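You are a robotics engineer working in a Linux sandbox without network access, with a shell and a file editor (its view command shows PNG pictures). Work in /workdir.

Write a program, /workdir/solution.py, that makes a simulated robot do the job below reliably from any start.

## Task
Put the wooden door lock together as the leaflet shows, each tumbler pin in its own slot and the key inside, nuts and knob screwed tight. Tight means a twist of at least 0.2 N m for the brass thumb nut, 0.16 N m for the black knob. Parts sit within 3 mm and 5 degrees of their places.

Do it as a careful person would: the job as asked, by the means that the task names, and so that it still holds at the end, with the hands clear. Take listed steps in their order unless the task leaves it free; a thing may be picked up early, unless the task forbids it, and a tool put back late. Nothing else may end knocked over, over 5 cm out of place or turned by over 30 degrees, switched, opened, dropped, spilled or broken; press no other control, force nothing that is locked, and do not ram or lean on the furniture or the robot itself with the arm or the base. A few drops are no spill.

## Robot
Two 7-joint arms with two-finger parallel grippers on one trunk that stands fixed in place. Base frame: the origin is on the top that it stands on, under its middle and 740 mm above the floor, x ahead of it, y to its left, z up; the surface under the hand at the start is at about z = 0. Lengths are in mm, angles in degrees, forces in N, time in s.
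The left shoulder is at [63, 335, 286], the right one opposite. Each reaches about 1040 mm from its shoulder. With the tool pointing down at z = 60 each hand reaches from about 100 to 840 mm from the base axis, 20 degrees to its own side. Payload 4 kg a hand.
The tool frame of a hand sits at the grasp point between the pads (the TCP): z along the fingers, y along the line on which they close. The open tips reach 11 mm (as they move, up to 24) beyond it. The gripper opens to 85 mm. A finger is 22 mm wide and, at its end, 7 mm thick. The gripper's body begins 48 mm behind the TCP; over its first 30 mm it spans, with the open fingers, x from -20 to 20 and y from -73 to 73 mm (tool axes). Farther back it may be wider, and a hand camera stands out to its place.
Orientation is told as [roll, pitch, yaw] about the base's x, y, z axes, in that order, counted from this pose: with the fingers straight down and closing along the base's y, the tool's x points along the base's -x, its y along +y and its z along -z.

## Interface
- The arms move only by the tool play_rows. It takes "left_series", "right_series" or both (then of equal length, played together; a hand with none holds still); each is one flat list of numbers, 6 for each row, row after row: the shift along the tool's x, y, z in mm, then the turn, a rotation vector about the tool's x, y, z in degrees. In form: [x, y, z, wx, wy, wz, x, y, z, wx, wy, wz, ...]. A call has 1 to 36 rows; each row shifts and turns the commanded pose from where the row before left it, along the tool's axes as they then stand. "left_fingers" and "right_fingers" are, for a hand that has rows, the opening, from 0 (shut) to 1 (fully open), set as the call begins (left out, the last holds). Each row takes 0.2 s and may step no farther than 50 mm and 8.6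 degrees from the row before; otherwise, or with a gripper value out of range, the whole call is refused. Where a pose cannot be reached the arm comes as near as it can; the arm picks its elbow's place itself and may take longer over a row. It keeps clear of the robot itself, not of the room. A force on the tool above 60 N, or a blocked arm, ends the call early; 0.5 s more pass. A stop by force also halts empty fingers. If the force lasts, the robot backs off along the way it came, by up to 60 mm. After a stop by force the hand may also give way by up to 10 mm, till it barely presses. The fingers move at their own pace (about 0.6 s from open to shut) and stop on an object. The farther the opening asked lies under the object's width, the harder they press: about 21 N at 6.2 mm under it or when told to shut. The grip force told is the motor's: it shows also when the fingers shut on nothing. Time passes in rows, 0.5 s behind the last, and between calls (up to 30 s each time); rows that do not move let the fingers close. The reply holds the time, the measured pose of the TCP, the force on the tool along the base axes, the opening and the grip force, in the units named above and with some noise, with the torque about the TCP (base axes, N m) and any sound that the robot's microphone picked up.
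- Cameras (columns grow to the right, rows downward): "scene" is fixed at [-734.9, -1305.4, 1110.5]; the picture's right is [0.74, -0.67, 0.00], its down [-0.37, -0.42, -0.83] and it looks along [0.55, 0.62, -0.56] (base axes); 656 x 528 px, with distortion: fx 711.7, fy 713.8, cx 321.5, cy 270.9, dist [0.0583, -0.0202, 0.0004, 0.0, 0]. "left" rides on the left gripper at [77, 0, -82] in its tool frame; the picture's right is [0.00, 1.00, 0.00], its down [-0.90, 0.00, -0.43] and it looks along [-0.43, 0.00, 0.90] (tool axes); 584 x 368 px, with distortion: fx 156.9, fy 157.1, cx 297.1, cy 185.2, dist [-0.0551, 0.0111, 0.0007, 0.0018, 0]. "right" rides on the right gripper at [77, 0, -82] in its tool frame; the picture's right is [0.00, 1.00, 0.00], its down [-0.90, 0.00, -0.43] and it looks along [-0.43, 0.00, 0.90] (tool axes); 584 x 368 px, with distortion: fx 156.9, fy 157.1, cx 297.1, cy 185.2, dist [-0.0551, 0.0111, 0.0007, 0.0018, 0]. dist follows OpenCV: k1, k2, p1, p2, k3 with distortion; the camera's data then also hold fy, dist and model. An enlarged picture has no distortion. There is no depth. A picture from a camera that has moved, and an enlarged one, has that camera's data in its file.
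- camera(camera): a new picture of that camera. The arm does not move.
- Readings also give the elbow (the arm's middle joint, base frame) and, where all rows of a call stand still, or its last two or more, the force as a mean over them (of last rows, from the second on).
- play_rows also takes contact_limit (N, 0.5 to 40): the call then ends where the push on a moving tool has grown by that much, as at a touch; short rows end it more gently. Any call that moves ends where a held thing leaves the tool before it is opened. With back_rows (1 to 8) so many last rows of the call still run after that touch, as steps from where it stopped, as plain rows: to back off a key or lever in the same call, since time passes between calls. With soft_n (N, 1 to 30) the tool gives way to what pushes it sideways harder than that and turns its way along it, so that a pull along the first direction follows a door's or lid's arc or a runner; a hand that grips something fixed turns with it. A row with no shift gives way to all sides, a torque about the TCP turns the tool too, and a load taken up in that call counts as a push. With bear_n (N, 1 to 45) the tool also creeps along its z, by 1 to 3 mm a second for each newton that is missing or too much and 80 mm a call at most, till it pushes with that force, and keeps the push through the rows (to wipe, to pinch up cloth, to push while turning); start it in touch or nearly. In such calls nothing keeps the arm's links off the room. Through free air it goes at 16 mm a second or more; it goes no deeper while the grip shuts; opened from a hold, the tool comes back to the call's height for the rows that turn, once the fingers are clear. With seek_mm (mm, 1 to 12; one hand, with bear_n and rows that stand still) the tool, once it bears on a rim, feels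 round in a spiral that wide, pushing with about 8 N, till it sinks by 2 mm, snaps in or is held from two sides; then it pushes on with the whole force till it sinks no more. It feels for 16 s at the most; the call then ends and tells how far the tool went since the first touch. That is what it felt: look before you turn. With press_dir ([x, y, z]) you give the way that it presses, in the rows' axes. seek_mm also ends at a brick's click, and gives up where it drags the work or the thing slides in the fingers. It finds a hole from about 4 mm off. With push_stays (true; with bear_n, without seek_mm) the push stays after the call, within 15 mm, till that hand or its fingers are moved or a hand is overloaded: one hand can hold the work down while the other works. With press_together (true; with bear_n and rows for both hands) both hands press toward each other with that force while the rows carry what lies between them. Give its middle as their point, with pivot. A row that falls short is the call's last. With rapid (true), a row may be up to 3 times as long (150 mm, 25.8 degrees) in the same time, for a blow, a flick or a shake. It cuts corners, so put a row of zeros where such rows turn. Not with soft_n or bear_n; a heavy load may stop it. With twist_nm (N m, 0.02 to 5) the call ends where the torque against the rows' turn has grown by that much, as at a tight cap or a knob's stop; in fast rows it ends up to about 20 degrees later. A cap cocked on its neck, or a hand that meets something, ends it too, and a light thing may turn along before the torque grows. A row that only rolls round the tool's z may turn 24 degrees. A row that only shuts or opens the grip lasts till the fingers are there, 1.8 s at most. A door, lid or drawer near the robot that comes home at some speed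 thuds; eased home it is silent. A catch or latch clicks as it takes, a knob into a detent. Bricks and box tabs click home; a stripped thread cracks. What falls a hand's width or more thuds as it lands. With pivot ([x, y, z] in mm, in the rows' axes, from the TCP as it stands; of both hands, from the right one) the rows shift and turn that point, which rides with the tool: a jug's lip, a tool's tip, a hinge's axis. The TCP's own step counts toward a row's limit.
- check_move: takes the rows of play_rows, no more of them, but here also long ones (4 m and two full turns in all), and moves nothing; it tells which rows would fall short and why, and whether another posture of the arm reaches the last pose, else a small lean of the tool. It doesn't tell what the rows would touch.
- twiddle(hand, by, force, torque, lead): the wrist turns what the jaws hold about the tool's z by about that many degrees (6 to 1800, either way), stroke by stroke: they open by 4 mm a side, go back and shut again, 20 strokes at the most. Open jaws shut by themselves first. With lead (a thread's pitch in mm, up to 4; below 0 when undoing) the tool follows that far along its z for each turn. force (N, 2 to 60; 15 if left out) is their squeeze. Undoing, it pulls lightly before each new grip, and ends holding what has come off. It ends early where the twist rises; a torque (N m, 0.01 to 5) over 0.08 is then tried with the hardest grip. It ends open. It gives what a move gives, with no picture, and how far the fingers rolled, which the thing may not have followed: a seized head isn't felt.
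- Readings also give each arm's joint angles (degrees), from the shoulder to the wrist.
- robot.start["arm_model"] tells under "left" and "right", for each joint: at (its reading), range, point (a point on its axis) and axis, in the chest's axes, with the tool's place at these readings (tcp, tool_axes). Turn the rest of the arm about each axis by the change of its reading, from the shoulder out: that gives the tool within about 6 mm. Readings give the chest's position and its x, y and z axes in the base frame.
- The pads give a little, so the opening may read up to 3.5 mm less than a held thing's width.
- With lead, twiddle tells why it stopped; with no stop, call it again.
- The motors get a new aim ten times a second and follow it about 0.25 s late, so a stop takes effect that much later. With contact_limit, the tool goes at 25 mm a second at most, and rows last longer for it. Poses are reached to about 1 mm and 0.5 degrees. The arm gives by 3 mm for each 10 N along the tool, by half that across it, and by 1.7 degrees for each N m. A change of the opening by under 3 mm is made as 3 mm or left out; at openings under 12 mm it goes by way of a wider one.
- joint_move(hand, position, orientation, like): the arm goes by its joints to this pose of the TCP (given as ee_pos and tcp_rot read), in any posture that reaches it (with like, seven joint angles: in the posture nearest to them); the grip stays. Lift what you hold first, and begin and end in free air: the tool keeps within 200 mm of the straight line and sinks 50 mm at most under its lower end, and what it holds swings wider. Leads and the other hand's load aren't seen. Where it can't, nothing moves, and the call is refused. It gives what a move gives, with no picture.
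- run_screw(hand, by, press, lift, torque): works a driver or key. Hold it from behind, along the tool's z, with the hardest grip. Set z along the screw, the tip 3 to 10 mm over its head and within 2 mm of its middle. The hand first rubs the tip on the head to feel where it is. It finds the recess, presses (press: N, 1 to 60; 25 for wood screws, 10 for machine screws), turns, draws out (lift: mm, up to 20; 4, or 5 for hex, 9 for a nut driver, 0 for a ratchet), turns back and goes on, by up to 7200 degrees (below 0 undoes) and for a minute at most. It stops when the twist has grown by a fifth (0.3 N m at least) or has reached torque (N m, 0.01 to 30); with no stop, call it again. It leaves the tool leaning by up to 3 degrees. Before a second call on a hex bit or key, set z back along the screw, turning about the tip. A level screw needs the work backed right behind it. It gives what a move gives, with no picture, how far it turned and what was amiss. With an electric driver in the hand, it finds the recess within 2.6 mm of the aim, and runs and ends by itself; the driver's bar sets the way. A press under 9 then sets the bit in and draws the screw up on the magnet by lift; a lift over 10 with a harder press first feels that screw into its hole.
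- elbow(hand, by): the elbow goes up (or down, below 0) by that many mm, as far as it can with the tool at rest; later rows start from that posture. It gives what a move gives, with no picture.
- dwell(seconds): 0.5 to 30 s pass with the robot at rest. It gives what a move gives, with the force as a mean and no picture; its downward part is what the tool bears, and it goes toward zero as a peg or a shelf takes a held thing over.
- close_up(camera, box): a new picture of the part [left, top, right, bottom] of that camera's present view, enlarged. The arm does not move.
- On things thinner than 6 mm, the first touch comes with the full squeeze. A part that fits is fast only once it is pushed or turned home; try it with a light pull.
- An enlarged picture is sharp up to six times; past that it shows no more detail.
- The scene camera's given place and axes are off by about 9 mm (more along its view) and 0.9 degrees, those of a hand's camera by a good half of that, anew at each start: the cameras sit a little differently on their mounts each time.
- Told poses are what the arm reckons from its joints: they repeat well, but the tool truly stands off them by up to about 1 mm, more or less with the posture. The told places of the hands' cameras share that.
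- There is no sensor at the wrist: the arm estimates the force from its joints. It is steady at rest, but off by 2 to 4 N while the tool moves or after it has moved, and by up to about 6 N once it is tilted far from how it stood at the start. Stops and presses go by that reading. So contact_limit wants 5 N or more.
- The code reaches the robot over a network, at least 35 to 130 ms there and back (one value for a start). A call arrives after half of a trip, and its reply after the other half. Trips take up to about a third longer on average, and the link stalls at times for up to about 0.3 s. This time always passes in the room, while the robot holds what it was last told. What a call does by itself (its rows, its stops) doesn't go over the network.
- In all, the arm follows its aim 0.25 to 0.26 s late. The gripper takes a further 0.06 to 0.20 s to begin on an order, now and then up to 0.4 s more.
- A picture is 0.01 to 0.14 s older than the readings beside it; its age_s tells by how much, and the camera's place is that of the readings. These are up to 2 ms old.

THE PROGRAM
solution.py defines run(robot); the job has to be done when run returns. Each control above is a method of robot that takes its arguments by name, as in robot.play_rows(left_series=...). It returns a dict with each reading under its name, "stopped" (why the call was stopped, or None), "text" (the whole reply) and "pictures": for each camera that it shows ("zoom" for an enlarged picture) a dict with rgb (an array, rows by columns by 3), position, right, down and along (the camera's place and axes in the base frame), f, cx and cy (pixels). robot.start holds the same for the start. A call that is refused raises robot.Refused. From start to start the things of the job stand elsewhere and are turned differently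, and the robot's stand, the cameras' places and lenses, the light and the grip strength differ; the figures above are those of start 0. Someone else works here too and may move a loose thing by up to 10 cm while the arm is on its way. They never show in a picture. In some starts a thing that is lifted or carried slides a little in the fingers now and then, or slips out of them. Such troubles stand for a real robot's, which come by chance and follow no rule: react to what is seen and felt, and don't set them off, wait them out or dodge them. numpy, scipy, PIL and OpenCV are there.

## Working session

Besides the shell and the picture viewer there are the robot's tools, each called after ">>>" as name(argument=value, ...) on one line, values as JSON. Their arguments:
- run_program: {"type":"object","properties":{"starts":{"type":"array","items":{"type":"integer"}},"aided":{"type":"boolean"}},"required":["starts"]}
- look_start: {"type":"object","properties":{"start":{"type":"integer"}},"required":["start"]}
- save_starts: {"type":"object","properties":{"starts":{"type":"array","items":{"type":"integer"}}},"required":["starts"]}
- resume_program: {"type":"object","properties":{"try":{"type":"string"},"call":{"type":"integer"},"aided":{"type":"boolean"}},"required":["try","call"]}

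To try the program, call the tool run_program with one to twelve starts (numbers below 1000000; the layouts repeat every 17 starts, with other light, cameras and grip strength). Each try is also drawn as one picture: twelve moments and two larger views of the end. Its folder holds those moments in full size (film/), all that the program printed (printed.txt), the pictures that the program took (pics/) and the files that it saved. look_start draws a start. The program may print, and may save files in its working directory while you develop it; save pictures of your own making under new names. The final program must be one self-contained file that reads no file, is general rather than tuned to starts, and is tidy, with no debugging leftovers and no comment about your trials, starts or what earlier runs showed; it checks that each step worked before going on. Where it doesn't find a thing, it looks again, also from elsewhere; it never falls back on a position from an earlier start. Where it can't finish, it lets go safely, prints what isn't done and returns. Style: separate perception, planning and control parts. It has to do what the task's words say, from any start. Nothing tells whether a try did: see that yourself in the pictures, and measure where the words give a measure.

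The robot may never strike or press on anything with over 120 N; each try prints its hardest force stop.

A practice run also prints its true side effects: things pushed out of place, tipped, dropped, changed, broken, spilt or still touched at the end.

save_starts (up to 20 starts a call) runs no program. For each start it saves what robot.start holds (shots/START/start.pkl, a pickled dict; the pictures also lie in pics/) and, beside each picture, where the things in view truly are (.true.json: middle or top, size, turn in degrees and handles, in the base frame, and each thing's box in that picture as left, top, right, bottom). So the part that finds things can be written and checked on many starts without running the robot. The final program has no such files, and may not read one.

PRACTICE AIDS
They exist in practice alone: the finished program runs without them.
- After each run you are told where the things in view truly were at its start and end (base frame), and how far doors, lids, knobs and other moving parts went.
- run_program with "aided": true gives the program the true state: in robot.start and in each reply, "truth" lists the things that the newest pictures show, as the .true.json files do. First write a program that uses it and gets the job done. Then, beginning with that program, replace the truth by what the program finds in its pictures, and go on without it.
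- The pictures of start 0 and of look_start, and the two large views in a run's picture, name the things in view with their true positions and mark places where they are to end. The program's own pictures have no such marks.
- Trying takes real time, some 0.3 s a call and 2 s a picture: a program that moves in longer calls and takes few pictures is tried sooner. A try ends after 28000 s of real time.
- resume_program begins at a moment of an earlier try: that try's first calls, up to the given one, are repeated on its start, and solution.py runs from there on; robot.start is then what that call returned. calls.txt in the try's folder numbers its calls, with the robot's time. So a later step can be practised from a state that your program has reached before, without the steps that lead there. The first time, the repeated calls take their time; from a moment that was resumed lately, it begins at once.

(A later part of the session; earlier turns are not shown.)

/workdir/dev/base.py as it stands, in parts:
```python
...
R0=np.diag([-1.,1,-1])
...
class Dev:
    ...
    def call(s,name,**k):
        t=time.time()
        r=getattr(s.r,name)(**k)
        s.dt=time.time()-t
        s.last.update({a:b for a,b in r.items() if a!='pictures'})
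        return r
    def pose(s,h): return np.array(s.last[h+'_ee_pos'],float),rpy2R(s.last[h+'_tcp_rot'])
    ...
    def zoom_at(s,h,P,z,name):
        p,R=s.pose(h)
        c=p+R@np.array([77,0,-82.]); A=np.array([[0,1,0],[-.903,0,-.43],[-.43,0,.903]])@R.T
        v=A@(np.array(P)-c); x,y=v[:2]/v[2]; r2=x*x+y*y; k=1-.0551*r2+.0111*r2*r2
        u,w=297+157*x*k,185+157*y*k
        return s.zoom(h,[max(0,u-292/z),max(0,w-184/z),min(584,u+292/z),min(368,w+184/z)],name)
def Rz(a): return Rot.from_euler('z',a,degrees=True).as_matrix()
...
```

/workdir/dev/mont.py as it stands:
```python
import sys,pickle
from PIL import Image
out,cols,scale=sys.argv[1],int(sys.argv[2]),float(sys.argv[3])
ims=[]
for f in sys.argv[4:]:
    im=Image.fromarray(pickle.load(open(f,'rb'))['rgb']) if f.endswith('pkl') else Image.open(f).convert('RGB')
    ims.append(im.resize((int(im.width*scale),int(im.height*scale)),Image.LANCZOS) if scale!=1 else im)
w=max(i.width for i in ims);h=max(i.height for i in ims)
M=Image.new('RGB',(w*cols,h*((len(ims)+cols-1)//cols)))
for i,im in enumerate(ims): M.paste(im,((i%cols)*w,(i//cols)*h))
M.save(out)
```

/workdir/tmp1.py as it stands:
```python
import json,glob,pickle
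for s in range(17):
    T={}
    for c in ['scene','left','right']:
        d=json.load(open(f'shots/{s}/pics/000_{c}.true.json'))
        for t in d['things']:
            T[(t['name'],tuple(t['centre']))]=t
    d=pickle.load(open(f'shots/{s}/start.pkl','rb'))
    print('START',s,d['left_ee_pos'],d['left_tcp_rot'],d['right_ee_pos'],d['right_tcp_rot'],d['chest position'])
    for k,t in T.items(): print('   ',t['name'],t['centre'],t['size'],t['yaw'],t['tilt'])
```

View /workdir/start0/pics/000_scene.png

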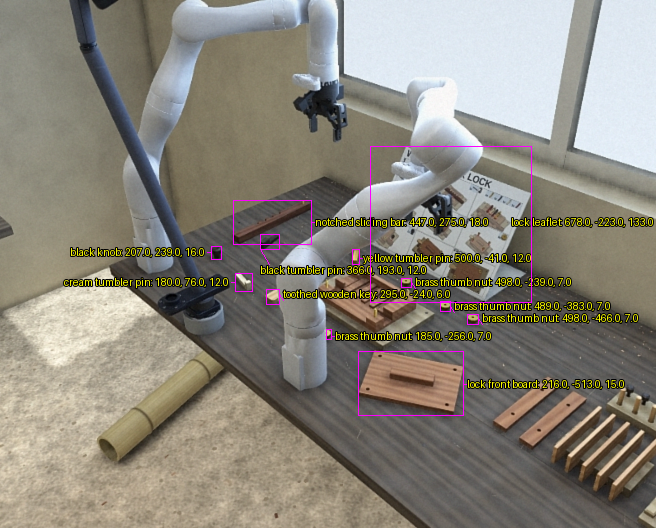

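```bash
cd /workdir; python3 tmp1.py > pics/truth.txt; grep -E "START|board|leaflet|bar |key" pics/truth.txt | cut -c1-130; python3 dev/mont.py pics/a.png 3 1 shots/{1,4,5,6,8,9}/pics/000_scene.png; python3 dev/mont.py pics/b.png 3 1 shots/{0,1,4,5,6,8}/pics/000_left.png shots/{0,1,4,5,6,8}/pics/000_right.png
```

```text
START 0 [458.5, 36.1, 372.5] [0.0, 0.0, 0.0] [411.8, -355.3, 275.3] [0.1, -0.2, -0.1] [-0.0, 0.0, 285.6]
    notched sliding bar [447.0, 275.0, 18.0] [300.0, 30.0, 35.0] 3.0 0
    toothed wooden key [295.0, -24.0, 6.0] [239.0, 52.0, 12.0] 4.0 0
    lock front board [216.0, -513.0, 15.0] [210.0, 150.0, 29.0] -59.0 0
    lock leaflet [678.0, -223.0, 133.0] [420.0, 193.0, 265.0] -89.0 0
START 1 [481.4, 252.3, 341.2] [0.0, 0.0, 0.0] [426.2, -172.1, 355.3] [0.0, 0.0, 0.1] [-0.1, -0.1, 285.7]
    notched sliding bar [162.0, 78.0, 18.0] [300.0, 30.0, 35.0] 94.0 0
    toothed wooden key [359.0, 53.0, 6.0] [239.0, 52.0, 12.0] -90.0 0
    lock front board [933.0, -72.0, 15.0] [210.0, 150.0, 29.0] 115.0 0
    lock leaflet [481.0, 313.0, 133.0] [420.0, 193.0, 265.0] 1.0 0
START 2 [422.8, 179.9, 360.6] [0.0, 0.1, 0.0] [403.7, -220.7, 357.5] [0.0, -0.1, -0.1] [0.2, 0.0, 285.7]
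    notched sliding bar [314.0, 310.0, 18.0] [300.0, 30.0, 35.0] 9.0 0
    toothed wooden key [274.0, 70.0, 6.0] [239.0, 52.0, 12.0] -4.0 0
    lock front board [336.0, -428.0, 15.0] [210.0, 150.0, 29.0] -82.0 0
    lock leaflet [659.0, -113.0, 133.0] [420.0, 193.0, 265.0] -90.0 0
START 3 [439.7, 134.0, 320.2] [0.0, 0.0, 0.0] [433.8, -151.6, 269.9] [0.1, 0.0, 0.0] [0.1, 0.1, 285.9]
    notched sliding bar [427.0, 316.0, 18.0] [300.0, 30.0, 35.0] -1.0 0
    toothed wooden key [251.0, 60.0, 6.0] [239.0, 52.0, 12.0] -2.0 0
    lock front board [388.0, -462.0, 15.0] [210.0, 150.0, 29.0] -53.0 0
    lock leaflet [657.0, -104.0, 133.0] [420.0, 193.0, 265.0] -91.0 0
START 4 [515.7, 356.8, 300.1] [0.0, 0.0, 0.0] [449.2, -99.4, 273.9] [0.0, 0.0, 0.0] [-0.1, 0.2, 285.7]
    notched sliding bar [166.0, 153.0, 18.0] [300.0, 30.0, 35.0] 77.0 0
    toothed wooden key [269.0, -26.0, 6.0] [239.0, 52.0, 12.0] 92.0 0
    lock front board [800.0, -49.0, 15.0] [210.0, 150.0, 29.0] -125.0 0
    lock leaflet [478.0, 331.0, 133.0] [420.0, 193.0, 265.0] 0.0 0
START 5 [423.5, 178.4, 323.6] [0.0, 0.0, 0.1] [434.8, -148.3, 296.4] [-0.1, 0.0, 0.1] [0.0, 0.0, 285.8]
    notched sliding bar [149.0, 89.0, 18.0] [300.0, 30.0, 35.0] 90.0 0
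    toothed wooden key [379.0, 18.0, 6.0] [239.0, 52.0, 12.0] 99.0 0
    lock front board [926.0, -121.0, 15.0] [210.0, 150.0, 29.0] -6.0 0
    lock leaflet [557.0, 312.0, 133.0] [420.0, 193.0, 265.0] -2.0 0
START 6 [418.2, 190.6, 360.9] [0.0, 0.0, 0.0] [361.4, -104.6, 356.6] [0.0, -0.1, 0.1] [0.0, -0.1, 285.8]
    notched sliding bar [122.0, -57.0, 18.0] [300.0, 30.0, 35.0] 81.0 0
    toothed wooden key [393.0, -12.0, 6.0] [239.0, 52.0, 12.0] 102.0 0
    lock front board [918.0, -53.0, 15.0] [210.0, 150.0, 29.0] -75.0 0
    lock leaflet [481.0, 309.0, 133.0] [420.0, 193.0, 265.0] 1.0 0
START 7 [458.1, -39.5, 377.0] [0.0, 0.0, 0.0] [443.4, -506.3, 311.4] [0.0, 0.1, 0.0] [0.2, 0.0, 285.8]
    notched sliding bar [375.0, 155.0, 18.0] [300.0, 30.0, 35.0] 0.0 0
    toothed wooden key [284.0, 89.0, 6.0] [239.0, 52.0, 12.0] -4.0 0
    lock front board [326.0, -588.0, 15.0] [210.0, 150.0, 29.0] 170.0 0
    lock leaflet [663.0, -160.0, 133.0] [420.0, 193.0, 265.0] -87.0 0
START 8 [416.2, 196.8, 342.4] [-0.1, 0.1, 0.3] [440.6, -132.0, 281.0] [0.0, 0.1, -0.1] [0.0, 0.0, 285.8]
    notched sliding bar [136.0, 51.0, 18.0] [300.0, 30.0, 35.0] 91.0 0
    toothed wooden key [398.0, -163.0, 6.0] [239.0, 52.0, 12.0] -70.0 0
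    lock front board [928.0, -18.0, 15.0] [210.0, 150.0, 29.0] -5.0 0
    lock leaflet [516.0, 324.0, 133.0] [420.0, 193.0, 265.0] -2.0 0
START 9 [514.5, 175.0, 267.4] [0.0, 0.0, 0.0] [477.3, -260.5, 270.9] [0.0, 0.0, -0.1] [-0.0, -0.1, 285.8]
    notched sliding bar [360.0, 271.0, 18.0] [300.0, 30.0, 35.0] -1.0 0
    toothed wooden key [403.0, 48.0, 6.0] [239.0, 52.0, 12.0] -170.0 0
    lock front board [302.0, -462.0, 15.0] [210.0, 150.0, 29.0] 73.0 0
    lock leaflet [641.0, -85.0, 133.0] [420.0, 193.0, 265.0] -89.0 0
START 10 [369.5, 71.3, 350.2] [-0.1, -0.2, 0.0] [486.0, -395.4, 357.5] [-0.1, -0.1, 0.1] [-0.1, 0.0, 285.9]
    notched sliding bar [484.0, 288.0, 18.0] [300.0, 30.0, 35.0] -5.0 0
    toothed wooden key [302.0, 97.0, 6.0] [239.0, 52.0, 12.0] 16.0 0
    lock front board [237.0, -427.0, 15.0] [210.0, 150.0, 29.0] -103.0 0
    lock leaflet [654.0, -131.0, 133.0] [420.0, 193.0, 265.0] -86.0 0
START 11 [458.2, -33.6, 376.9] [0.0, 0.0, 0.0] [421.1, -464.8, 371.9] [0.0, -0.1, 0.1] [-0.1, 0.1, 285.8]
    notched sliding bar [419.0, 335.0, 18.0] [300.0, 30.0, 35.0] -13.0 0
    toothed wooden key [518.0, -124.0, 6.0] [239.0, 52.0, 12.0] -89.0 0
    lock front board [294.0, -569.0, 15.0] [210.0, 150.0, 29.0] 124.0 0
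    lock leaflet [670.0, -166.0, 133.0] [420.0, 193.0, 265.0] -93.0 0
START 12 [367.5, 77.1, 340.2] [-0.1, 0.1, -0.1] [518.4, -258.1, 286.4] [0.0, -0.1, 0.1] [-0.1, -0.0, 285.8]
    notched sliding bar [418.0, 392.0, 18.0] [300.0, 30.0, 35.0] -166.0 0
    toothed wooden key [385.0, 99.0, 6.0] [239.0, 52.0, 12.0] -4.0 0
    lock front board [279.0, -448.0, 15.0] [210.0, 150.0, 29.0] -69.0 0
    lock leaflet [679.0, -141.0, 133.0] [420.0, 193.0, 265.0] -91.0 0
START 13 [458.7, 31.5, 376.8] [0.0, 0.0, 0.0] [395.7, -372.9, 318.5] [-0.1, 0.0, 0.0] [0.1, -0.1, 285.9]
    notched sliding bar [393.0, 312.0, 18.0] [300.0, 30.0, 35.0] -3.0 0
    toothed wooden key [389.0, 17.0, 6.0] [239.0, 52.0, 12.0] 4.0 0
    lock front board [482.0, -523.0, 15.0] [210.0, 150.0, 29.0] -20.0 0
    lock leaflet [665.0, -114.0, 133.0] [420.0, 193.0, 265.0] -93.0 0
START 14 [459.3, -18.3, 376.4] [0.0, 0.0, -0.1] [419.9, -419.9, 336.6] [-0.1, 0.0, 0.0] [-0.0, -0.1, 285.7]
    notched sliding bar [492.0, 299.0, 18.0] [300.0, 30.0, 35.0] 26.0 0
    toothed wooden key [365.0, 70.0, 6.0] [239.0, 52.0, 12.0] -2.0 0
    lock front board [243.0, -417.0, 15.0] [210.0, 150.0, 29.0] 110.0 0
    lock leaflet [628.0, -98.0, 133.0] [420.0, 193.0, 265.0] -94.0 0
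START 15 [383.9, 487.2, 305.8] [0.1, 0.1, 0.0] [376.3, 8.4, 338.6] [0.0, 0.0, 0.0] [-0.0, -0.1, 285.7]
    notched sliding bar [274.0, 706.0, 18.0] [300.0, 30.0, 35.0] -88.0 0
    toothed wooden key [386.0, 486.0, 6.0] [239.0, 52.0, 12.0] 167.0 0
    lock front board [186.0, 0.0, 15.0] [210.0, 150.0, 29.0] -118.0 0
    lock leaflet [656.0, 318.0, 133.0] [420.0, 193.0, 265.0] -88.0 0
START 16 [430.9, 160.0, 298.7] [0.0, -0.1, -0.1] [406.9, -213.9, 370.3] [0.1, -0.1, 0.0] [0.2, 0.1, 285.9]
    notched sliding bar [428.0, 344.0, 18.0] [300.0, 30.0, 35.0] -14.0 0
    toothed wooden key [364.0, 57.0, 6.0] [239.0, 52.0, 12.0] -1.0 0
    lock front board [222.0, -434.0, 15.0] [210.0, 150.0, 29.0] 73.0 0
    lock leaflet [631.0, -89.0, 133.0] [420.0, 193.0, 265.0] -91.0 0
```

View /workdir/pics/a.png

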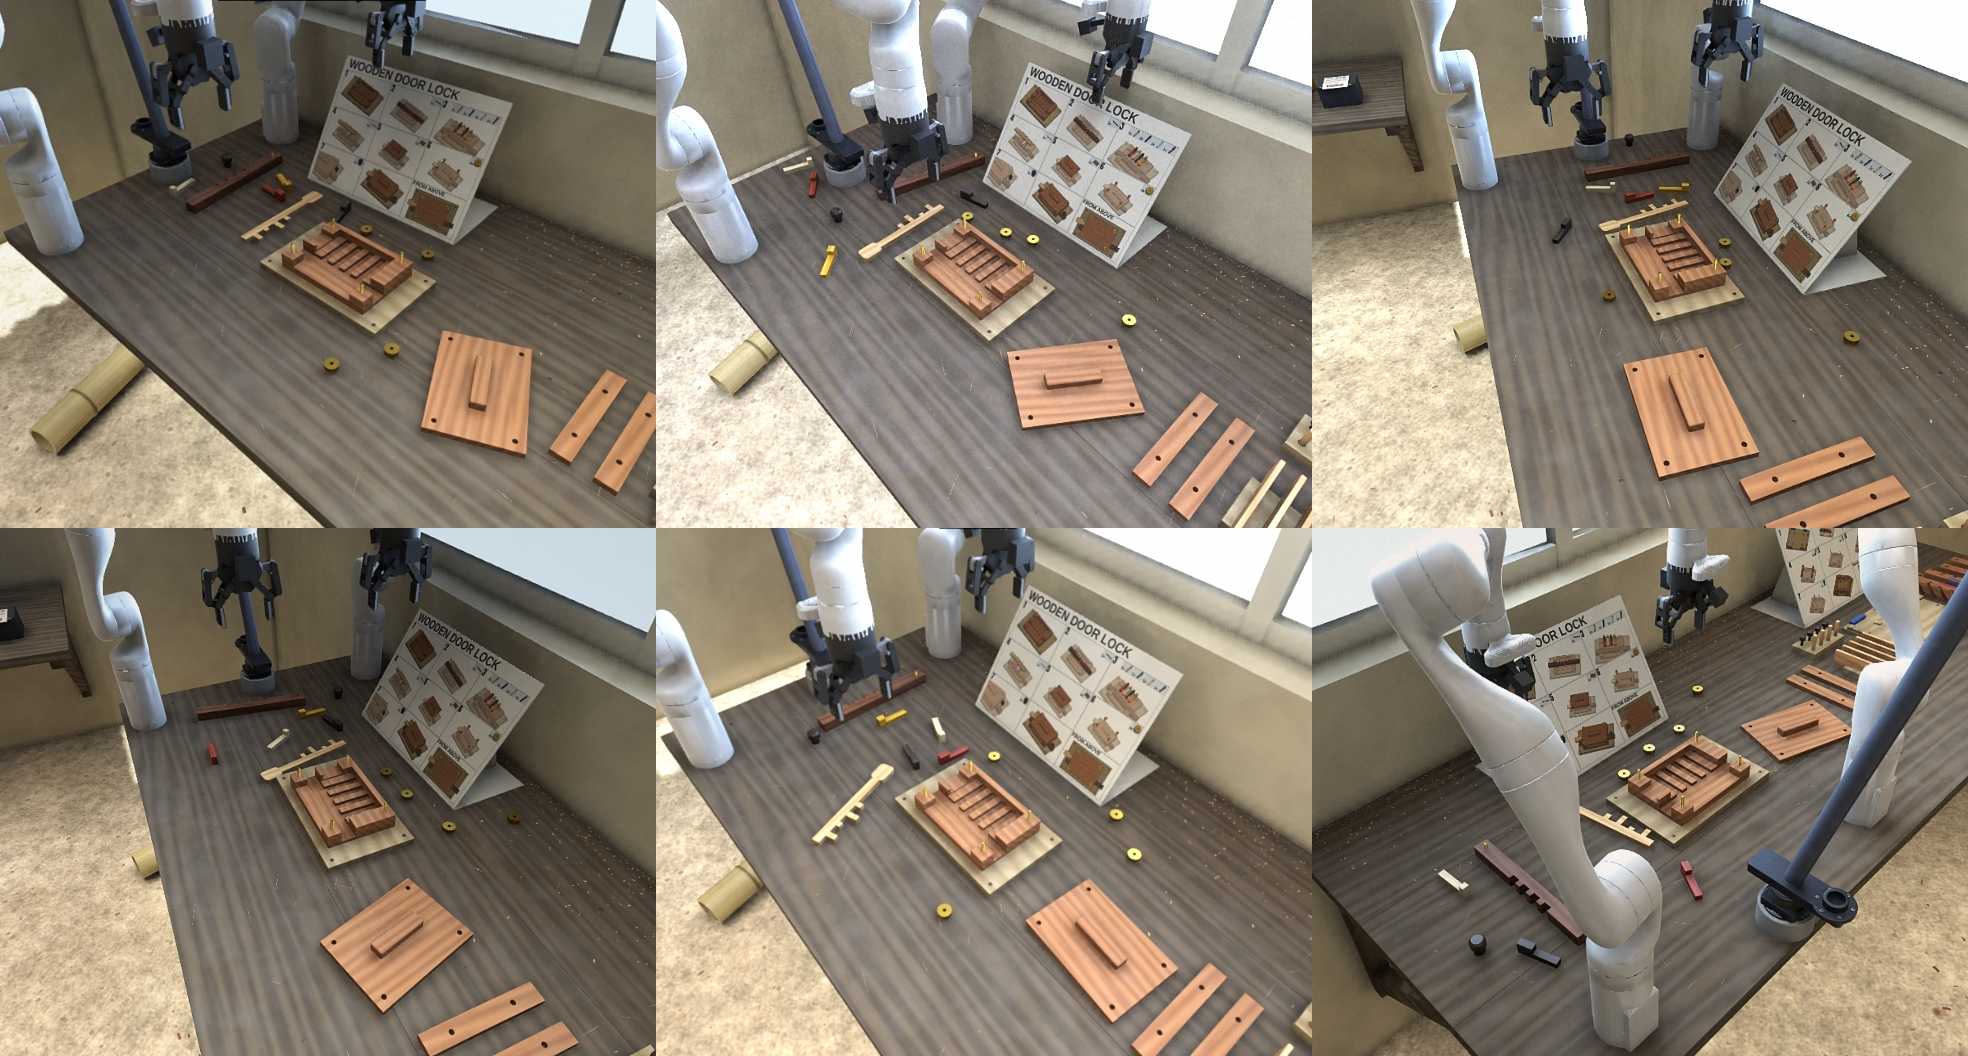

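View /workdir/pics/b.png

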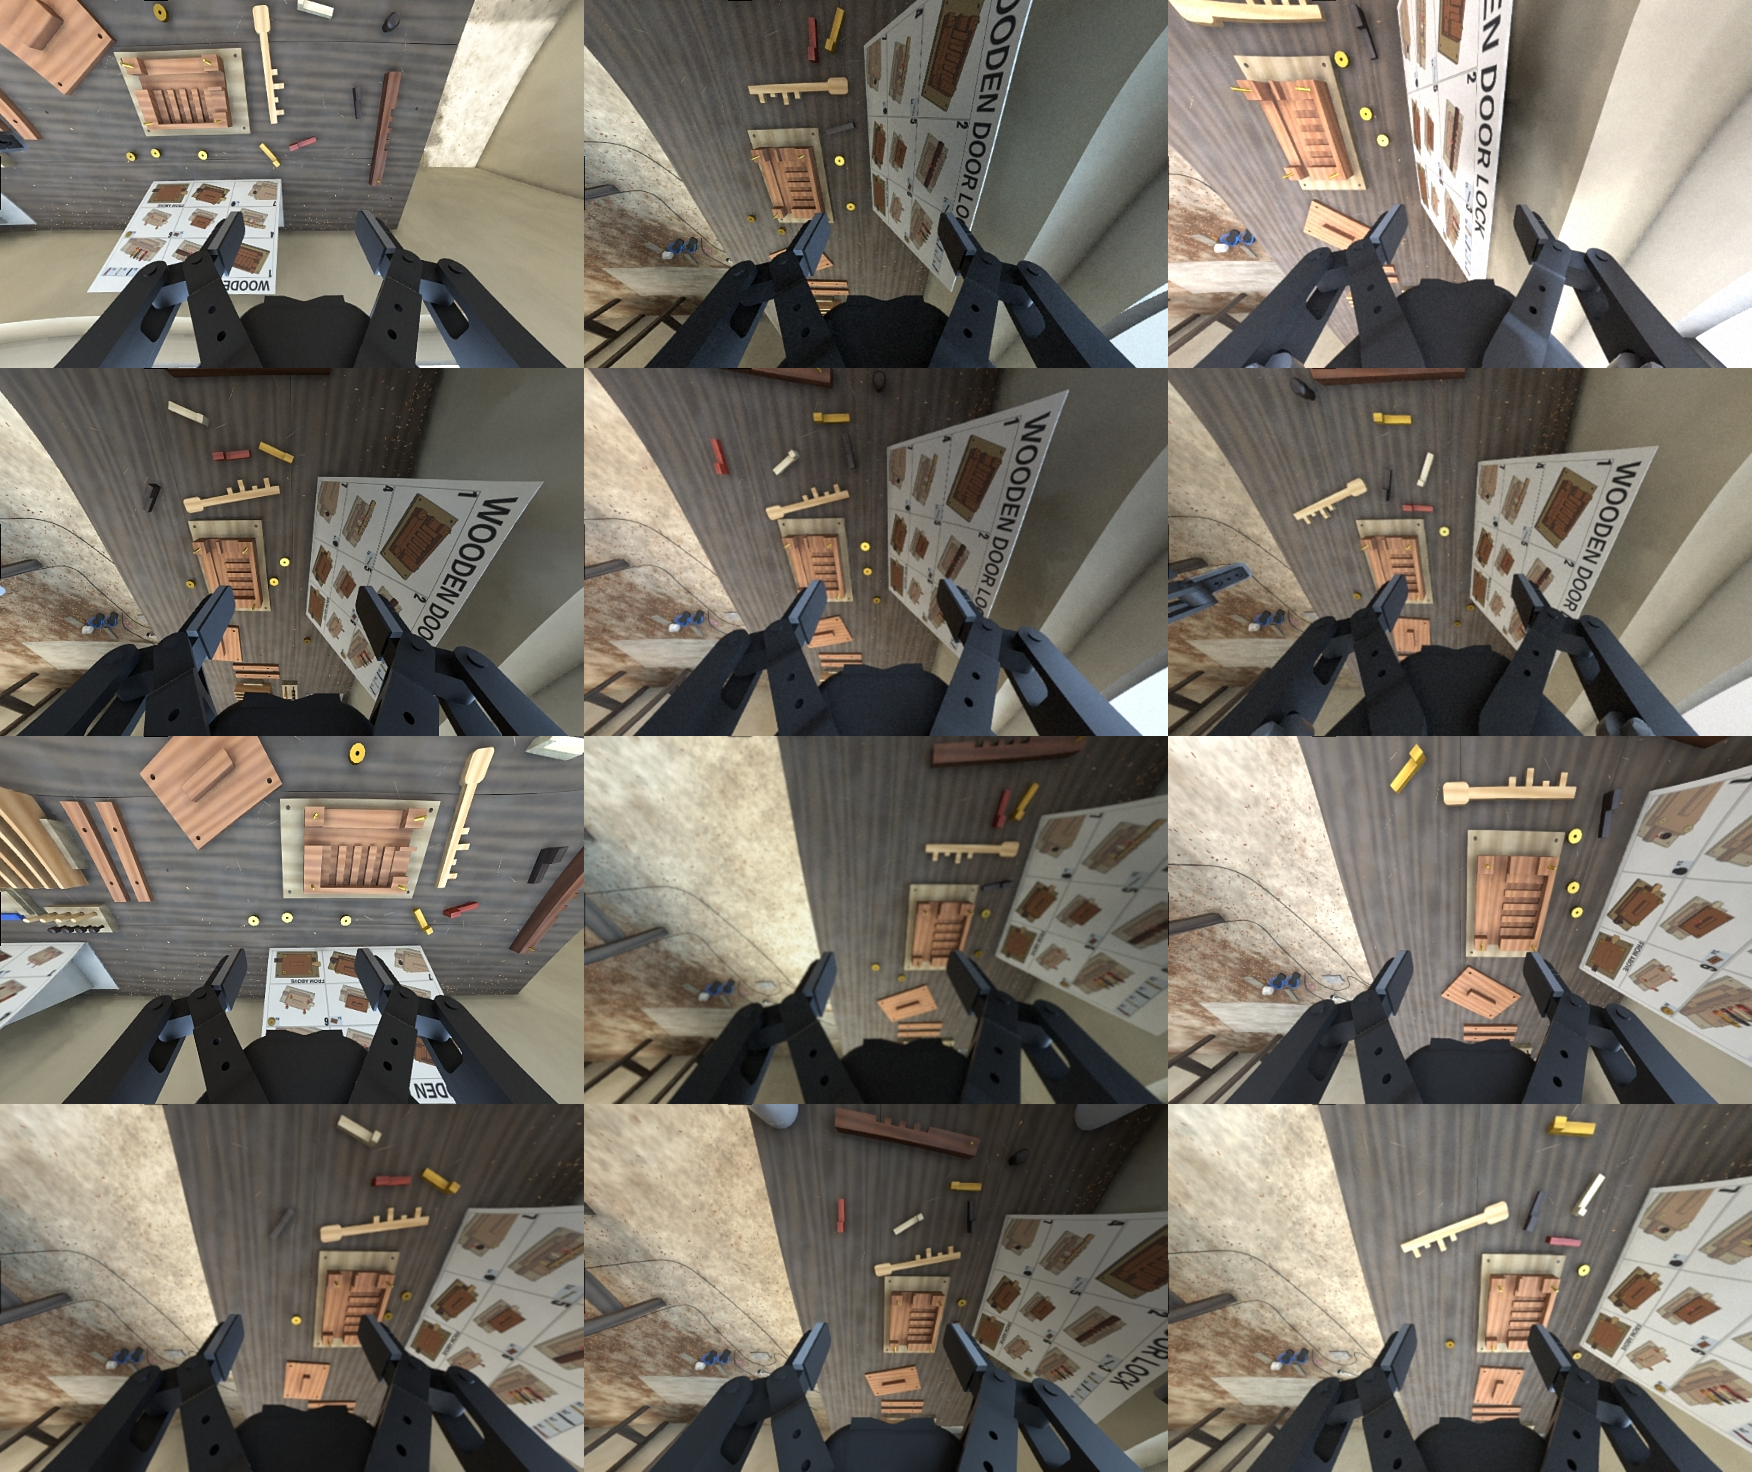

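```bash
cd /workdir; cat > solution.py <<'EOF'
import sys; sys.path.insert(0,'/workdir/dev')
from base import *
class A:
    def __init__(s,d,h): s.d=d; s.h=h; s.p,s.R=d.pose(h)
    def jm(s,p,R):
        jm(s.d,s.h,p,R); s.p=np.array(p,float); s.R=R
    def mv(s,p,R=None,step=45,still=1,f=None,**k):
        R=s.R if R is None else R
        rows=s.d.rows(s.p,s.R,np.array(p,float),R,step,8)+[[0]*6]*still
        if f is not None: k[s.h+'_fingers']=f/85
        r=s.d.call('play_rows',**{s.h+'_series':[float(v) for row in rows for v in row]},**k)
        if r['stopped']: s.p,s.R=s.d.pose(s.h)
        else: s.p=np.array(p,float); s.R=R
        s.show(r); return r
    def show(s,r,full=False):
        h=s.h
        print(round(r['time_s'],1),r[h+'_ee_pos'],r[h+'_tcp_rot'],'F',r[h+'_wrist_force'],'T',r[h+'_ft_torque'],'w',r[h+'_grip_width'],r[h+'_gripper_force'],'j7',r[h+'_joint angles'][6],r['stopped'])
        if full: print('   TEXT',[l for l in r['text'].split('\n') if not l.startswith(('left','right_','right j','chest'))], [k for k in r if not k.startswith(('left','right','chest'))])
def run(robot):
    d=Dev(robot); L=A(d,'left'); a=A(d,'right')
    L.jm([300,350,300],Rz(180)@R0)
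    R=Rz(180)@R0
    a.jm([498,-239,150],R)
    a.mv([498,-239,60],f=45)
    a.mv([498,-239,27],contact_limit=6)
    a.mv([498,-239,27],f=0,still=4)
    a.mv([498,-239,120])
    d.zoom_at('right',[498,-239,100],4,'hand')
    a.mv([404.5,-327.2,120]); a.mv([404.5,-327.2,105],still=2)
    d.zoom_at('right',[404.5,-327.2,75],4,'hover')
    r=a.mv([404.5,-327.2,85],contact_limit=6); a.show(r,1)
    d.zoom_at('right',[404.5,-327.2,75],4,'touch')
    r=d.call('play_rows',right_series=[0.]*6*5,bear_n=8,seek_mm=3); a.show(r,1)
    d.zoom_at('right',[404.5,-327.2,75],4,'seek')
    for i in range(4):
        r=d.call('twiddle',hand='right',by=720,force=15,torque=0.3,lead=1.0); a.show(r,1); print(d.dt)
        r=d.call('camera',camera='right'); print([t for t in r['truth'] if 'nut' in t['name']])
        d.zoom_at('right',[404.5,-327.2,75],4,'tw%d'%i)
EOF
```

```text
(no output)
```

>>> run_program(starts=[0], aided=true)

```text
start 0: the program ran to its end; ended at 220 s after 26 calls; force stops 0; side effects: none; picture: runs/010_start0/film.png
truly, at the start (base frame, mm): notched sliding bar middle [447.0, 275.0, 18.0], turned 3.0 degrees; red tumbler pin middle [469.0, 53.0, 12.0], turned -162.0 degrees; cream tumbler pin middle [180.0, 76.0, 12.0], turned 168.0 degrees; black tumbler pin middle [366.0, 193.0, 12.0], turned 105.0 degrees; yellow tumbler pin middle [500.0, -41.0, 12.0], turned -51.0 degrees; toothed wooden key middle [295.0, -24.0, 6.0], turned 4.0 degrees; lock front board middle [216.0, -513.0, 15.0], turned -59.0 degrees; brass thumb nut middle [489.0, -383.0, 7.0], turned -28.0 degrees; brass thumb nut middle [498.0, -466.0, 7.0], turned -67.0 degrees; brass thumb nut middle [498.0, -239.0, 7.0], turned -20.0 degrees; brass thumb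 nut middle [185.0, -256.0, 7.0], turned 135.0 degrees; black knob middle [207.0, 239.0, 16.0], turned 56.0 degrees; lock leaflet middle [678.0, -223.0, 133.0], turned -89.0 degrees
truly, at the end (base frame, mm): notched sliding bar middle [447.0, 275.0, 18.0], turned 3.0 degrees; red tumbler pin middle [469.0, 53.0, 12.0], turned -162.0 degrees; cream tumbler pin middle [180.0, 76.0, 12.0], turned 168.0 degrees; black tumbler pin middle [366.0, 193.0, 12.0], turned 105.0 degrees; yellow tumbler pin middle [500.0, -41.0, 12.0], turned -51.0 degrees; toothed wooden key middle [295.0, -24.0, 6.0], turned 4.0 degrees; lock front board middle [216.0, -513.0, 15.0], turned -59.0 degrees; brass thumb nut middle [489.0, -383.0, 7.0], turned -28.0 degrees; brass thumb nut middle [498.0, -466.0, 7.0], turned -67.0 degrees; brass thumb nut middle [404.0, -328.0, 68.0], turned -22.0 degrees; brass thumb nut middle [185.0, -256.0, 7.0], turned 135.0 degrees; black knob middle [207.0, 239.0, 16.0], turned 56.0 degrees; lock leaflet middle [678.0, -223.0, 133.0], turned -89.0 degrees; cover bead middle [345.0, -731.0, 6.0], turned 0.0 degrees
es']
57.120527505874634
[{'name': 'brass thumb nut', 'centre': [489.0, -383.0, 7.0], 'size': [26.0, 26.0, 14.0], 'yaw': -28.0, 'tilt': 0, 'foot_top_z': [0.0, 14.0]}, {'name': 'brass thumb nut', 'centre': [498.0, -466.0, 7.0], 'size': [26.0, 26.0, 14.0], 'yaw': -67.0, 'tilt': 0, 'foot_top_z': [0.0, 14.0]}, {'name': 'brass thumb nut', 'centre': [404.0, -328.0, 70.0], 'size': [26.0, 26.0, 14.0], 'yaw': -22.0, 'tilt': 0, 'foot_top_z': [63.0, 77.0]}, {'name': 'brass thumb nut', 'centre': [185.0, -256.0, 7.0], 'size': [26.0, 26.0, 14.0], 'yaw': 135.0, 'tilt': 0, 'foot_top_z': [0.0, 14.0]}]
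208.6 [404.3, -328.1, 86.5] [-1.0, -1.2, 44.9] F [-0.4, 0.8, 0.0] T [-0.16, 0.01, 0.16] w 36.4 0.1 j7 -99.2 the twist at the wrist rose to the torque asked for
   TEXT ['time_s: 208.6', 'fingers rolled: 694.0', 'strokes: 6', 'stopped: the twist at the wrist rose to the torque asked for'] ['stopped', 'text', 'time_s', 'fingers rolled', 'strokes', 'truth', 'pictures']
56.22281622886658
[{'name': 'brass thumb nut', 'centre': [489.0, -383.0, 7.0], 'size': [26.0, 26.0, 14.0], 'yaw': -28.0, 'tilt': 0, 'foot_top_z': [0.0, 14.0]}, {'name': 'brass thumb nut', 'centre': [498.0, -466.0, 7.0], 'size': [26.0, 26.0, 14.0], 'yaw': -67.0, 'tilt': 0, 'foot_top_z': [0.0, 14.0]}, {'name': 'brass thumb nut', 'centre': [404.0, -328.0, 68.0], 'size': [26.0, 26.0, 14.0], 'yaw': -22.0, 'tilt': 0, 'foot_top_z': [61.0, 75.0]}, {'name': 'brass thumb nut', 'centre': [185.0, -256.0, 7.0], 'size': [26.0, 26.0, 14.0], 'yaw': 135.0, 'tilt': 0, 'foot_top_z': [0.0, 14.0]}]
219.8 [404.5, -328.0, 86.3] [-0.8, -1.2, 43.4] F [-0.1, 0.5, -0.5] T [-0.19, -0.04, 0.11] w 36.4 0.0 j7 -100.4 the twist at the wrist rose to the torque asked for
   TEXT ['time_s: 219.8', 'fingers rolled: 2.0', 'strokes: 2', 'stopped: the twist at the wrist rose to the torque asked for'] ['stopped', 'text', 'time_s', 'fingers rolled', 'strokes', 'truth', 'pictures']
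8.938481569290161
[{'name': 'brass thumb nut', 'centre': [489.0, -383.0, 7.0], 'size': [26.0, 26.0, 14.0], 'yaw': -28.0, 'tilt': 0, 'foot_top_z': [0.0, 14.0]}, {'name': 'brass thumb nut', 'centre': [498.0, -466.0, 7.0], 'size': [26.0, 26.0, 14.0], 'yaw': -67.0, 'tilt': 0, 'foot_top_z': [0.0, 14.0]}, {'name': 'brass thumb nut', 'centre': [404.0, -328.0, 68.0], 'size': [26.0, 26.0, 14.0], 'yaw': -22.0, 'tilt': 0, 'foot_top_z': [61.0, 75.0]}, {'name': 'brass thumb nut', 'centre': [185.0, -256.0, 7.0], 'size': [26.0, 26.0, 14.0], 'yaw': 135.0, 'tilt': 0, 'foot_top_z': [0.0, 14.0]}]
```

```bash
cd /workdir; grep -v "^\[{" runs/010_start0/printed.txt | cut -c1-420; grep -o "'centre': \[40[0-9].0, -32[0-9].0, [0-9.]*\][^}]*" runs/010_start0/printed.txt; cd runs/010_start0; python3 ../../dev/mont.py ../../pics/a.png 3 1 hand.pkl hover.pkl touch.pkl seek.pkl tw0.pkl tw3.pkl
```

```text
jm [300 350 300] sw 0 dq [-0.2  0.   0.   0.   0.   0.1  0.2] dp [-0.4  0.   0. ] t 7.5 3.9 None
jm [ 498 -239  150] sw 0 dq [-0.2  0.1 -0.1 -0.1  0.2  0.1 -0.2] dp [ 0.6 -0.1 -0.2] t 8.2 4.3 None
16.9 [498.2, -239.4, 59.9] [0.1, -0.1, 179.9] F [0.0, 0.4, -0.7] T [-0.05, 0.08, 0.05] w 45.2 0.0 j7 -11.8 None
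18.9 [497.6, -239.1, 27.2] [0.1, -0.1, 179.9] F [0.3, -0.1, 0.2] T [-0.16, 0.12, 0.14] w 45.2 0.0 j7 -11.8 None
20.9 [497.7, -239.1, 27.4] [0.1, 0.0, 179.9] F [0.5, -0.3, 0.2] T [-0.14, 0.14, 0.15] w 24.0 21.3 j7 -11.8 None
22.2 [497.8, -239.1, 120.5] [0.1, 0.0, 179.9] F [0.1, -0.4, -0.9] T [-0.01, 0.13, -0.03] w 24.0 20.7 j7 -11.8 None
23.6 [403.8, -326.7, 119.9] [0.1, -0.1, 179.8] F [-0.5, 1.0, -0.7] T [-0.22, 0.01, 0.02] w 24.0 20.4 j7 -0.7 None
24.8 [404.2, -327.6, 105.2] [0.1, -0.1, 179.9] F [0.1, 0.1, -0.4] T [-0.24, 0.15, -0.01] w 24.0 20.6 j7 -0.5 None
26.2 [404.1, -328.1, 94.9] [0.1, 0.0, 179.9] F [-0.8, -1.1, 0.2] T [-0.03, 0.04, 0.04] w 24.0 20.8 j7 -0.4 stopped in row 1 (right hand): the force on the tool changed by as much as was asked; the commanded pose now lies on the row's line, as far along as the tool got
26.2 [404.1, -328.1, 94.9] [0.1, 0.0, 179.9] F [-0.8, -1.1, 0.2] T [-0.03, 0.04, 0.04] w 24.0 20.8 j7 -0.4 stopped in row 1 (right hand): the force on the tool changed by as much as was asked; the commanded pose now lies on the row's line, as far along as the tool got
   TEXT ['time_s: 26.2', "stopped in row 1 (right hand): the force on the tool changed by as much as was asked; the commanded pose now lies on the row's line, as far along as the tool got"] ['stopped', 'text', 'time_s', 'stopped in row 1 (right hand)', 'truth', 'pictures']
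34.3 [404.1, -328.2, 94.4] [-0.3, 0.1, -179.8] F [-0.4, 0.3, 0.7] T [-0.1, 0.04, 0.06] w 24.0 20.7 j7 0.6 stopped in row 5 (right hand): it sank and bears again, or is held from two sides; the commanded pose is now the measured one
   TEXT ['time_s: 34.3', 'the right tool went since the first touch: [0.0, -0.2, -0.5]', 'stopped in row 5 (right hand): it sank and bears again, or is held from two sides; the commanded pose is now the measured one'] ['stopped', 'text', 'time_s', 'the right tool went since the first touch', 'stopped in row 5 (right hand)', 'truth', 'pictures']
83.2 [404.2, -328.5, 92.2] [0.3, -0.5, 0.4] F [-0.7, 0.1, 0.5] T [-0.05, -0.16, -0.01] w 37.2 0.1 j7 -135.9 None
   TEXT ['time_s: 83.2', 'fingers rolled: 720.0', 'strokes: 5'] ['stopped', 'text', 'time_s', 'fingers rolled', 'strokes', 'truth', 'pictures']
43.61399483680725
141.8 [404.4, -328.3, 89.0] [-0.1, -1.0, 0.6] F [-0.1, 0.2, -0.9] T [-0.05, -0.09, 0.06] w 37.2 0.0 j7 -135.5 None
   TEXT ['time_s: 141.8', 'fingers rolled: 720.0', 'strokes: 5'] ['stopped', 'text', 'time_s', 'fingers rolled', 'strokes', 'truth', 'pictures']
57.120527505874634
208.6 [404.3, -328.1, 86.5] [-1.0, -1.2, 44.9] F [-0.4, 0.8, 0.0] T [-0.16, 0.01, 0.16] w 36.4 0.1 j7 -99.2 the twist at the wrist rose to the torque asked for
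   TEXT ['time_s: 208.6', 'fingers rolled: 694.0', 'strokes: 6', 'stopped: the twist at the wrist rose to the torque asked for'] ['stopped', 'text', 'time_s', 'fingers rolled', 'strokes', 'truth', 'pictures']
56.22281622886658
219.8 [404.5, -328.0, 86.3] [-0.8, -1.2, 43.4] F [-0.1, 0.5, -0.5] T [-0.19, -0.04, 0.11] w 36.4 0.0 j7 -100.4 the twist at the wrist rose to the torque asked for
   TEXT ['time_s: 219.8', 'fingers rolled: 2.0', 'strokes: 2', 'stopped: the twist at the wrist rose to the torque asked for'] ['stopped', 'text', 'time_s', 'fingers rolled', 'strokes', 'truth', 'pictures']
8.938481569290161
'centre': [404.0, -328.0, 72.0], 'size': [26.0, 26.0, 14.0], 'yaw': -22.0, 'tilt': 0, 'foot_top_z': [65.0, 79.0]
'centre': [404.0, -328.0, 70.0], 'size': [26.0, 26.0, 14.0], 'yaw': -22.0, 'tilt': 0, 'foot_top_z': [63.0, 77.0]
'centre': [404.0, -328.0, 68.0], 'size': [26.0, 26.0, 14.0], 'yaw': -22.0, 'tilt': 0, 'foot_top_z': [61.0, 75.0]
'centre': [404.0, -328.0, 68.0], 'size': [26.0, 26.0, 14.0], 'yaw': -22.0, 'tilt': 0, 'foot_top_z': [61.0, 75.0]
```

View /workdir/pics/a.png

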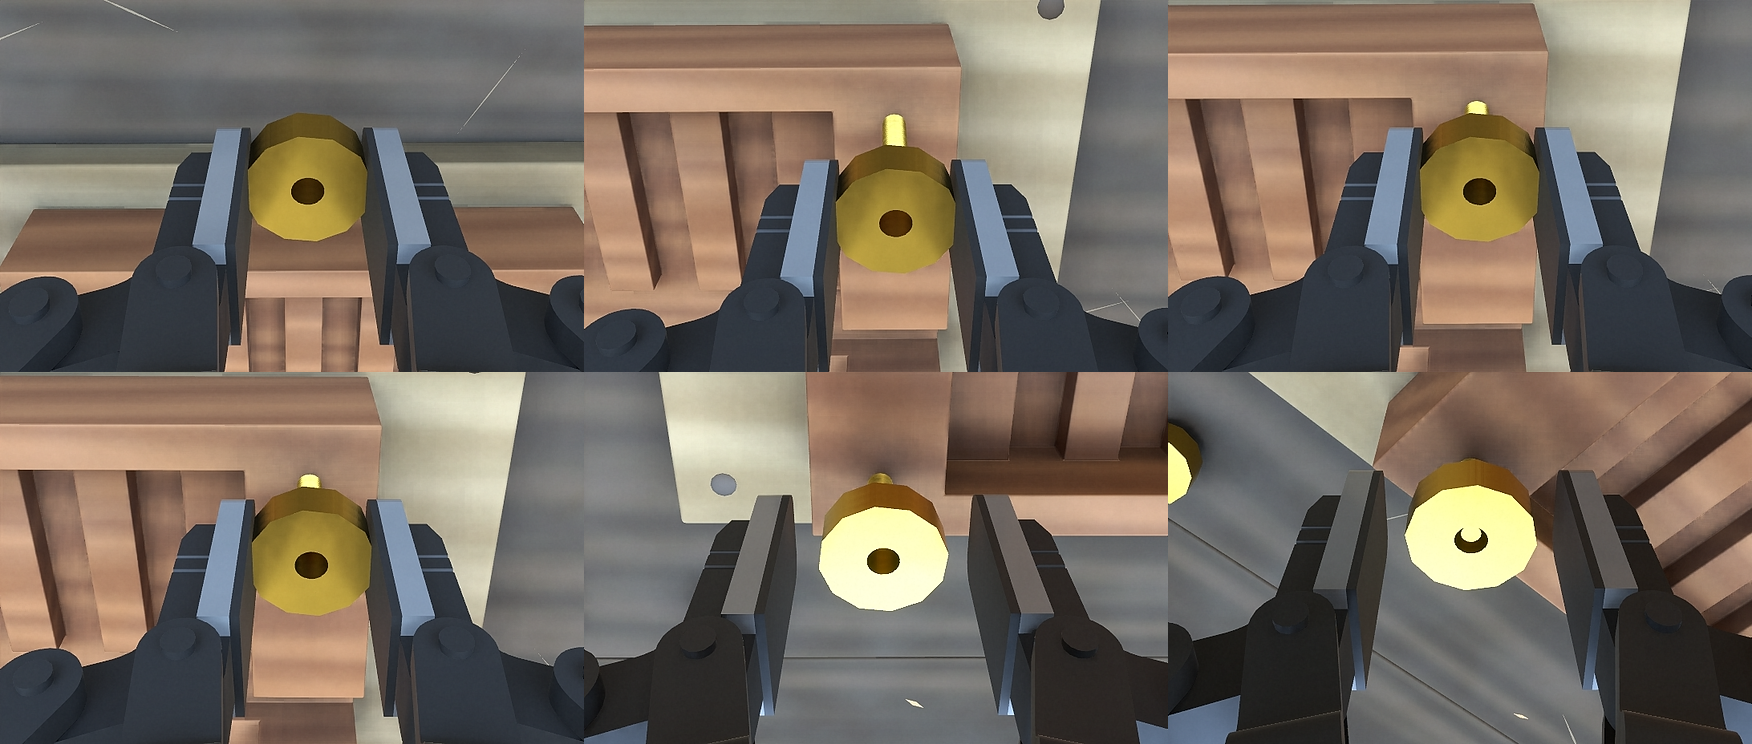

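```bash
cd /workdir; cat runs/010_start0/calls.txt | cut -c1-150 | tail -16; python3 - <<'EOF'
s=open('solution.py').read()
i=s.index('def run(robot)')
s=s[:i]+'''def run(robot):
    d=Dev(robot); print([k for k in robot.start])
    d.call('dwell',seconds=0.5)
    a=A(d,'right')
    def roll(deg,n=1,still=2,dz=0,**k):
        r=d.call('play_rows',right_series=[0,0,dz/n,0,0,deg/n]*n+[0.]*6*still,**k); a.show(r); return r
    def nuts():
        r=d.call('camera',camera='right'); print('NUT',[(t['centre'],t['yaw']) for t in r['truth'] if 'nut' in t['name']])
    r=roll(0,right_fingers=0,still=4); print(r['text'])
    for i in range(4): roll(0)
    for i in range(14): roll(2)
    nuts()
    for i in range(4): roll(10,2)
    nuts()
    for i in range(14): roll(-2)
    nuts()
    roll(-60,4); nuts()
    for i in range(3):
        roll(0,right_fingers=36/85,still=0); roll(200,9,0); roll(0,right_fingers=0,still=0); roll(-200,9,0,dz=-200/360); nuts()
    for i in range(5):
        r=roll(200,9,0,dz=200/360,twist_nm=.25); nuts()
        if r['stopped']: break
        roll(0,right_fingers=36/85,still=0); roll(-200,9,0); roll(0,right_fingers=0,still=0)
    for i in range(6): roll(2)
    nuts()
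'''
open('solution.py','w').write(s)
EOF
```

```text
11 26.2 s play_rows
12 26.3 s close_up
13 34.3 s play_rows
14 34.4 s close_up
15 83.2 s twiddle
16 83.3 s camera
17 83.4 s close_up
18 141.8 s twiddle
19 141.8 s camera
20 141.9 s close_up
21 208.6 s twiddle
22 208.6 s camera
23 208.7 s close_up
24 219.8 s twiddle
25 219.8 s camera
26 219.9 s close_up
```

>>> resume_program(try="010_start0", call=24, aided=true)

```text
start 0: the program ran to its end; ended at 330 s after 82 calls; force stops 0; side effects: lock nut is still touched; picture: runs/011_start0/film.png
truly, at the start (base frame, mm): notched sliding bar middle [447.0, 275.0, 18.0], turned 3.0 degrees; red tumbler pin middle [469.0, 53.0, 12.0], turned -162.0 degrees; cream tumbler pin middle [180.0, 76.0, 12.0], turned 168.0 degrees; black tumbler pin middle [366.0, 193.0, 12.0], turned 105.0 degrees; yellow tumbler pin middle [500.0, -41.0, 12.0], turned -51.0 degrees; toothed wooden key middle [295.0, -24.0, 6.0], turned 4.0 degrees; lock front board middle [216.0, -513.0, 15.0], turned -59.0 degrees; brass thumb nut middle [489.0, -383.0, 7.0], turned -28.0 degrees; brass thumb nut middle [498.0, -466.0, 7.0], turned -67.0 degrees; brass thumb nut middle [498.0, -239.0, 7.0], turned -20.0 degrees; brass thumb nut middle [185.0, -256.0, 7.0], turned 135.0 degrees; black knob middle [207.0, 239.0, 16.0], turned 56.0 degrees; lock leaflet middle [678.0, -223.0, 133.0], turned -89.0 degrees
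truly, at the end (base frame, mm): notched sliding bar middle [447.0, 275.0, 18.0], turned 3.0 degrees; red tumbler pin middle [469.0, 53.0, 12.0], turned -162.0 degrees; cream tumbler pin middle [180.0, 76.0, 12.0], turned 168.0 degrees; black tumbler pin middle [366.0, 193.0, 12.0], turned 105.0 degrees; yellow tumbler pin middle [500.0, -41.0, 12.0], turned -51.0 degrees; toothed wooden key middle [295.0, -24.0, 6.0], turned 4.0 degrees; lock front board middle [216.0, -513.0, 15.0], turned -59.0 degrees; brass thumb nut middle [489.0, -383.0, 7.0], turned -28.0 degrees; brass thumb nut middle [498.0, -466.0, 7.0], turned -67.0 degrees; brass thumb nut middle [404.0, -328.0, 68.0], turned -22.0 degrees; brass thumb nut middle [185.0, -256.0, 7.0], turned 135.0 degrees; black knob middle [207.0, 239.0, 16.0], turned 56.0 degrees; lock leaflet middle [678.0, -223.0, 133.0], turned -89.0 degrees; cover bead middle [345.0, -731.0, 6.0], turned 0.0 degrees
7, -0.4] T [-0.17, 0.03, 0.04] w 36.0 0.1 j7 -58.8 None
302.7 [404.2, -328.8, 89.0] [-1.9, 0.7, 119.5] F [1.3, 1.1, -0.7] T [0.0, -0.09, 0.08] w 26.0 20.4 j7 -58.8 None
306.6 [403.3, -327.5, 87.5] [1.8, 0.4, -80.5] F [2.0, 3.9, -0.8] T [0.01, 0.05, 0.14] w 26.0 20.4 j7 -175.3 None
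NUT [([489.0, -383.0, 7.0], -28.0), ([498.0, -466.0, 7.0], -67.0), ([404.0, -328.0, 69.0], -164.0), ([185.0, -256.0, 7.0], 135.0)]
308.0 [403.3, -327.5, 87.5] [1.8, 0.5, -80.6] F [0.3, -0.9, -0.8] T [0.0, 0.12, 0.1] w 35.6 0.0 j7 -175.4 None
311.1 [403.7, -329.6, 87.8] [-1.6, 0.4, 119.4] F [-0.2, -1.0, -0.7] T [0.09, 0.07, 0.15] w 35.6 0.1 j7 -58.3 None
312.3 [404.3, -328.9, 88.0] [-2.0, 0.5, 119.5] F [1.8, 1.1, -0.5] T [0.0, -0.24, 0.07] w 25.2 21.0 j7 -58.1 None
316.2 [403.2, -327.4, 87.1] [1.7, 0.2, -80.1] F [-1.1, 3.0, -0.8] T [-0.11, 0.03, 0.24] w 24.4 20.3 j7 -175.0 None
NUT [([489.0, -383.0, 7.0], -28.0), ([498.0, -466.0, 7.0], -67.0), ([404.0, -328.0, 69.0], -12.0), ([185.0, -256.0, 7.0], 135.0)]
317.6 [403.3, -327.3, 87.1] [1.7, 0.1, -80.0] F [-0.8, -0.1, -1.1] T [-0.13, -0.06, -0.03] w 36.4 0.1 j7 -175.1 None
320.7 [402.9, -329.7, 86.9] [-1.6, 0.4, 119.5] F [0.0, -0.6, -0.3] T [0.03, 0.0, 0.1] w 36.4 0.1 j7 -58.1 None
321.9 [404.3, -328.7, 87.2] [-1.8, 0.4, 119.5] F [2.0, 1.7, -0.2] T [-0.09, -0.09, 0.05] w 26.0 20.7 j7 -58.1 None
323.0 [404.0, -329.6, 86.6] [-1.9, -0.4, 88.3] F [0.4, -1.8, -1.0] T [-0.09, 0.12, 0.09] w 24.4 21.4 j7 -69.9 stopped in row 3 (right hand): the torque grew by the amount asked; the commanded pose is now the measured one
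NUT [([489.0, -383.0, 7.0], -28.0), ([498.0, -466.0, 7.0], -67.0), ([404.0, -328.0, 68.0], -22.0), ([185.0, -256.0, 7.0], 135.0)]
324.2 [404.0, -329.3, 86.6] [-1.8, -0.1, 86.9] F [0.2, -4.8, 0.3] T [0.03, 0.05, 0.31] w 24.8 20.9 j7 -71.7 None
325.4 [404.1, -329.1, 86.6] [-1.6, -0.4, 85.0] F [-0.1, -2.1, 0.1] T [0.06, 0.09, 0.36] w 24.8 21.0 j7 -72.7 None
326.6 [403.9, -328.9, 86.4] [-1.6, -0.6, 82.9] F [0.7, -0.2, -0.2] T [-0.12, 0.12, 0.3] w 25.2 21.3 j7 -74.1 None
327.7 [403.8, -329.0, 86.3] [-1.8, -1.0, 80.9] F [0.3, 0.0, 0.9] T [-0.2, 0.08, 0.28] w 25.2 20.3 j7 -75.0 None
328.9 [403.8, -328.8, 86.3] [-1.7, -0.9, 78.8] F [1.0, 0.8, 1.0] T [-0.31, 0.13, 0.3] w 25.6 21.1 j7 -76.9 None
330.0 [403.8, -328.9, 86.3] [-1.6, -0.8, 76.8] F [1.0, -0.2, -0.2] T [-0.15, 0.08, 0.25] w 25.6 20.6 j7 -78.7 None
NUT [([489.0, -383.0, 7.0], -28.0), ([498.0, -466.0, 7.0], -67.0), ([404.0, -328.0, 68.0], -22.0), ([185.0, -256.0, 7.0], 135.0)]
```

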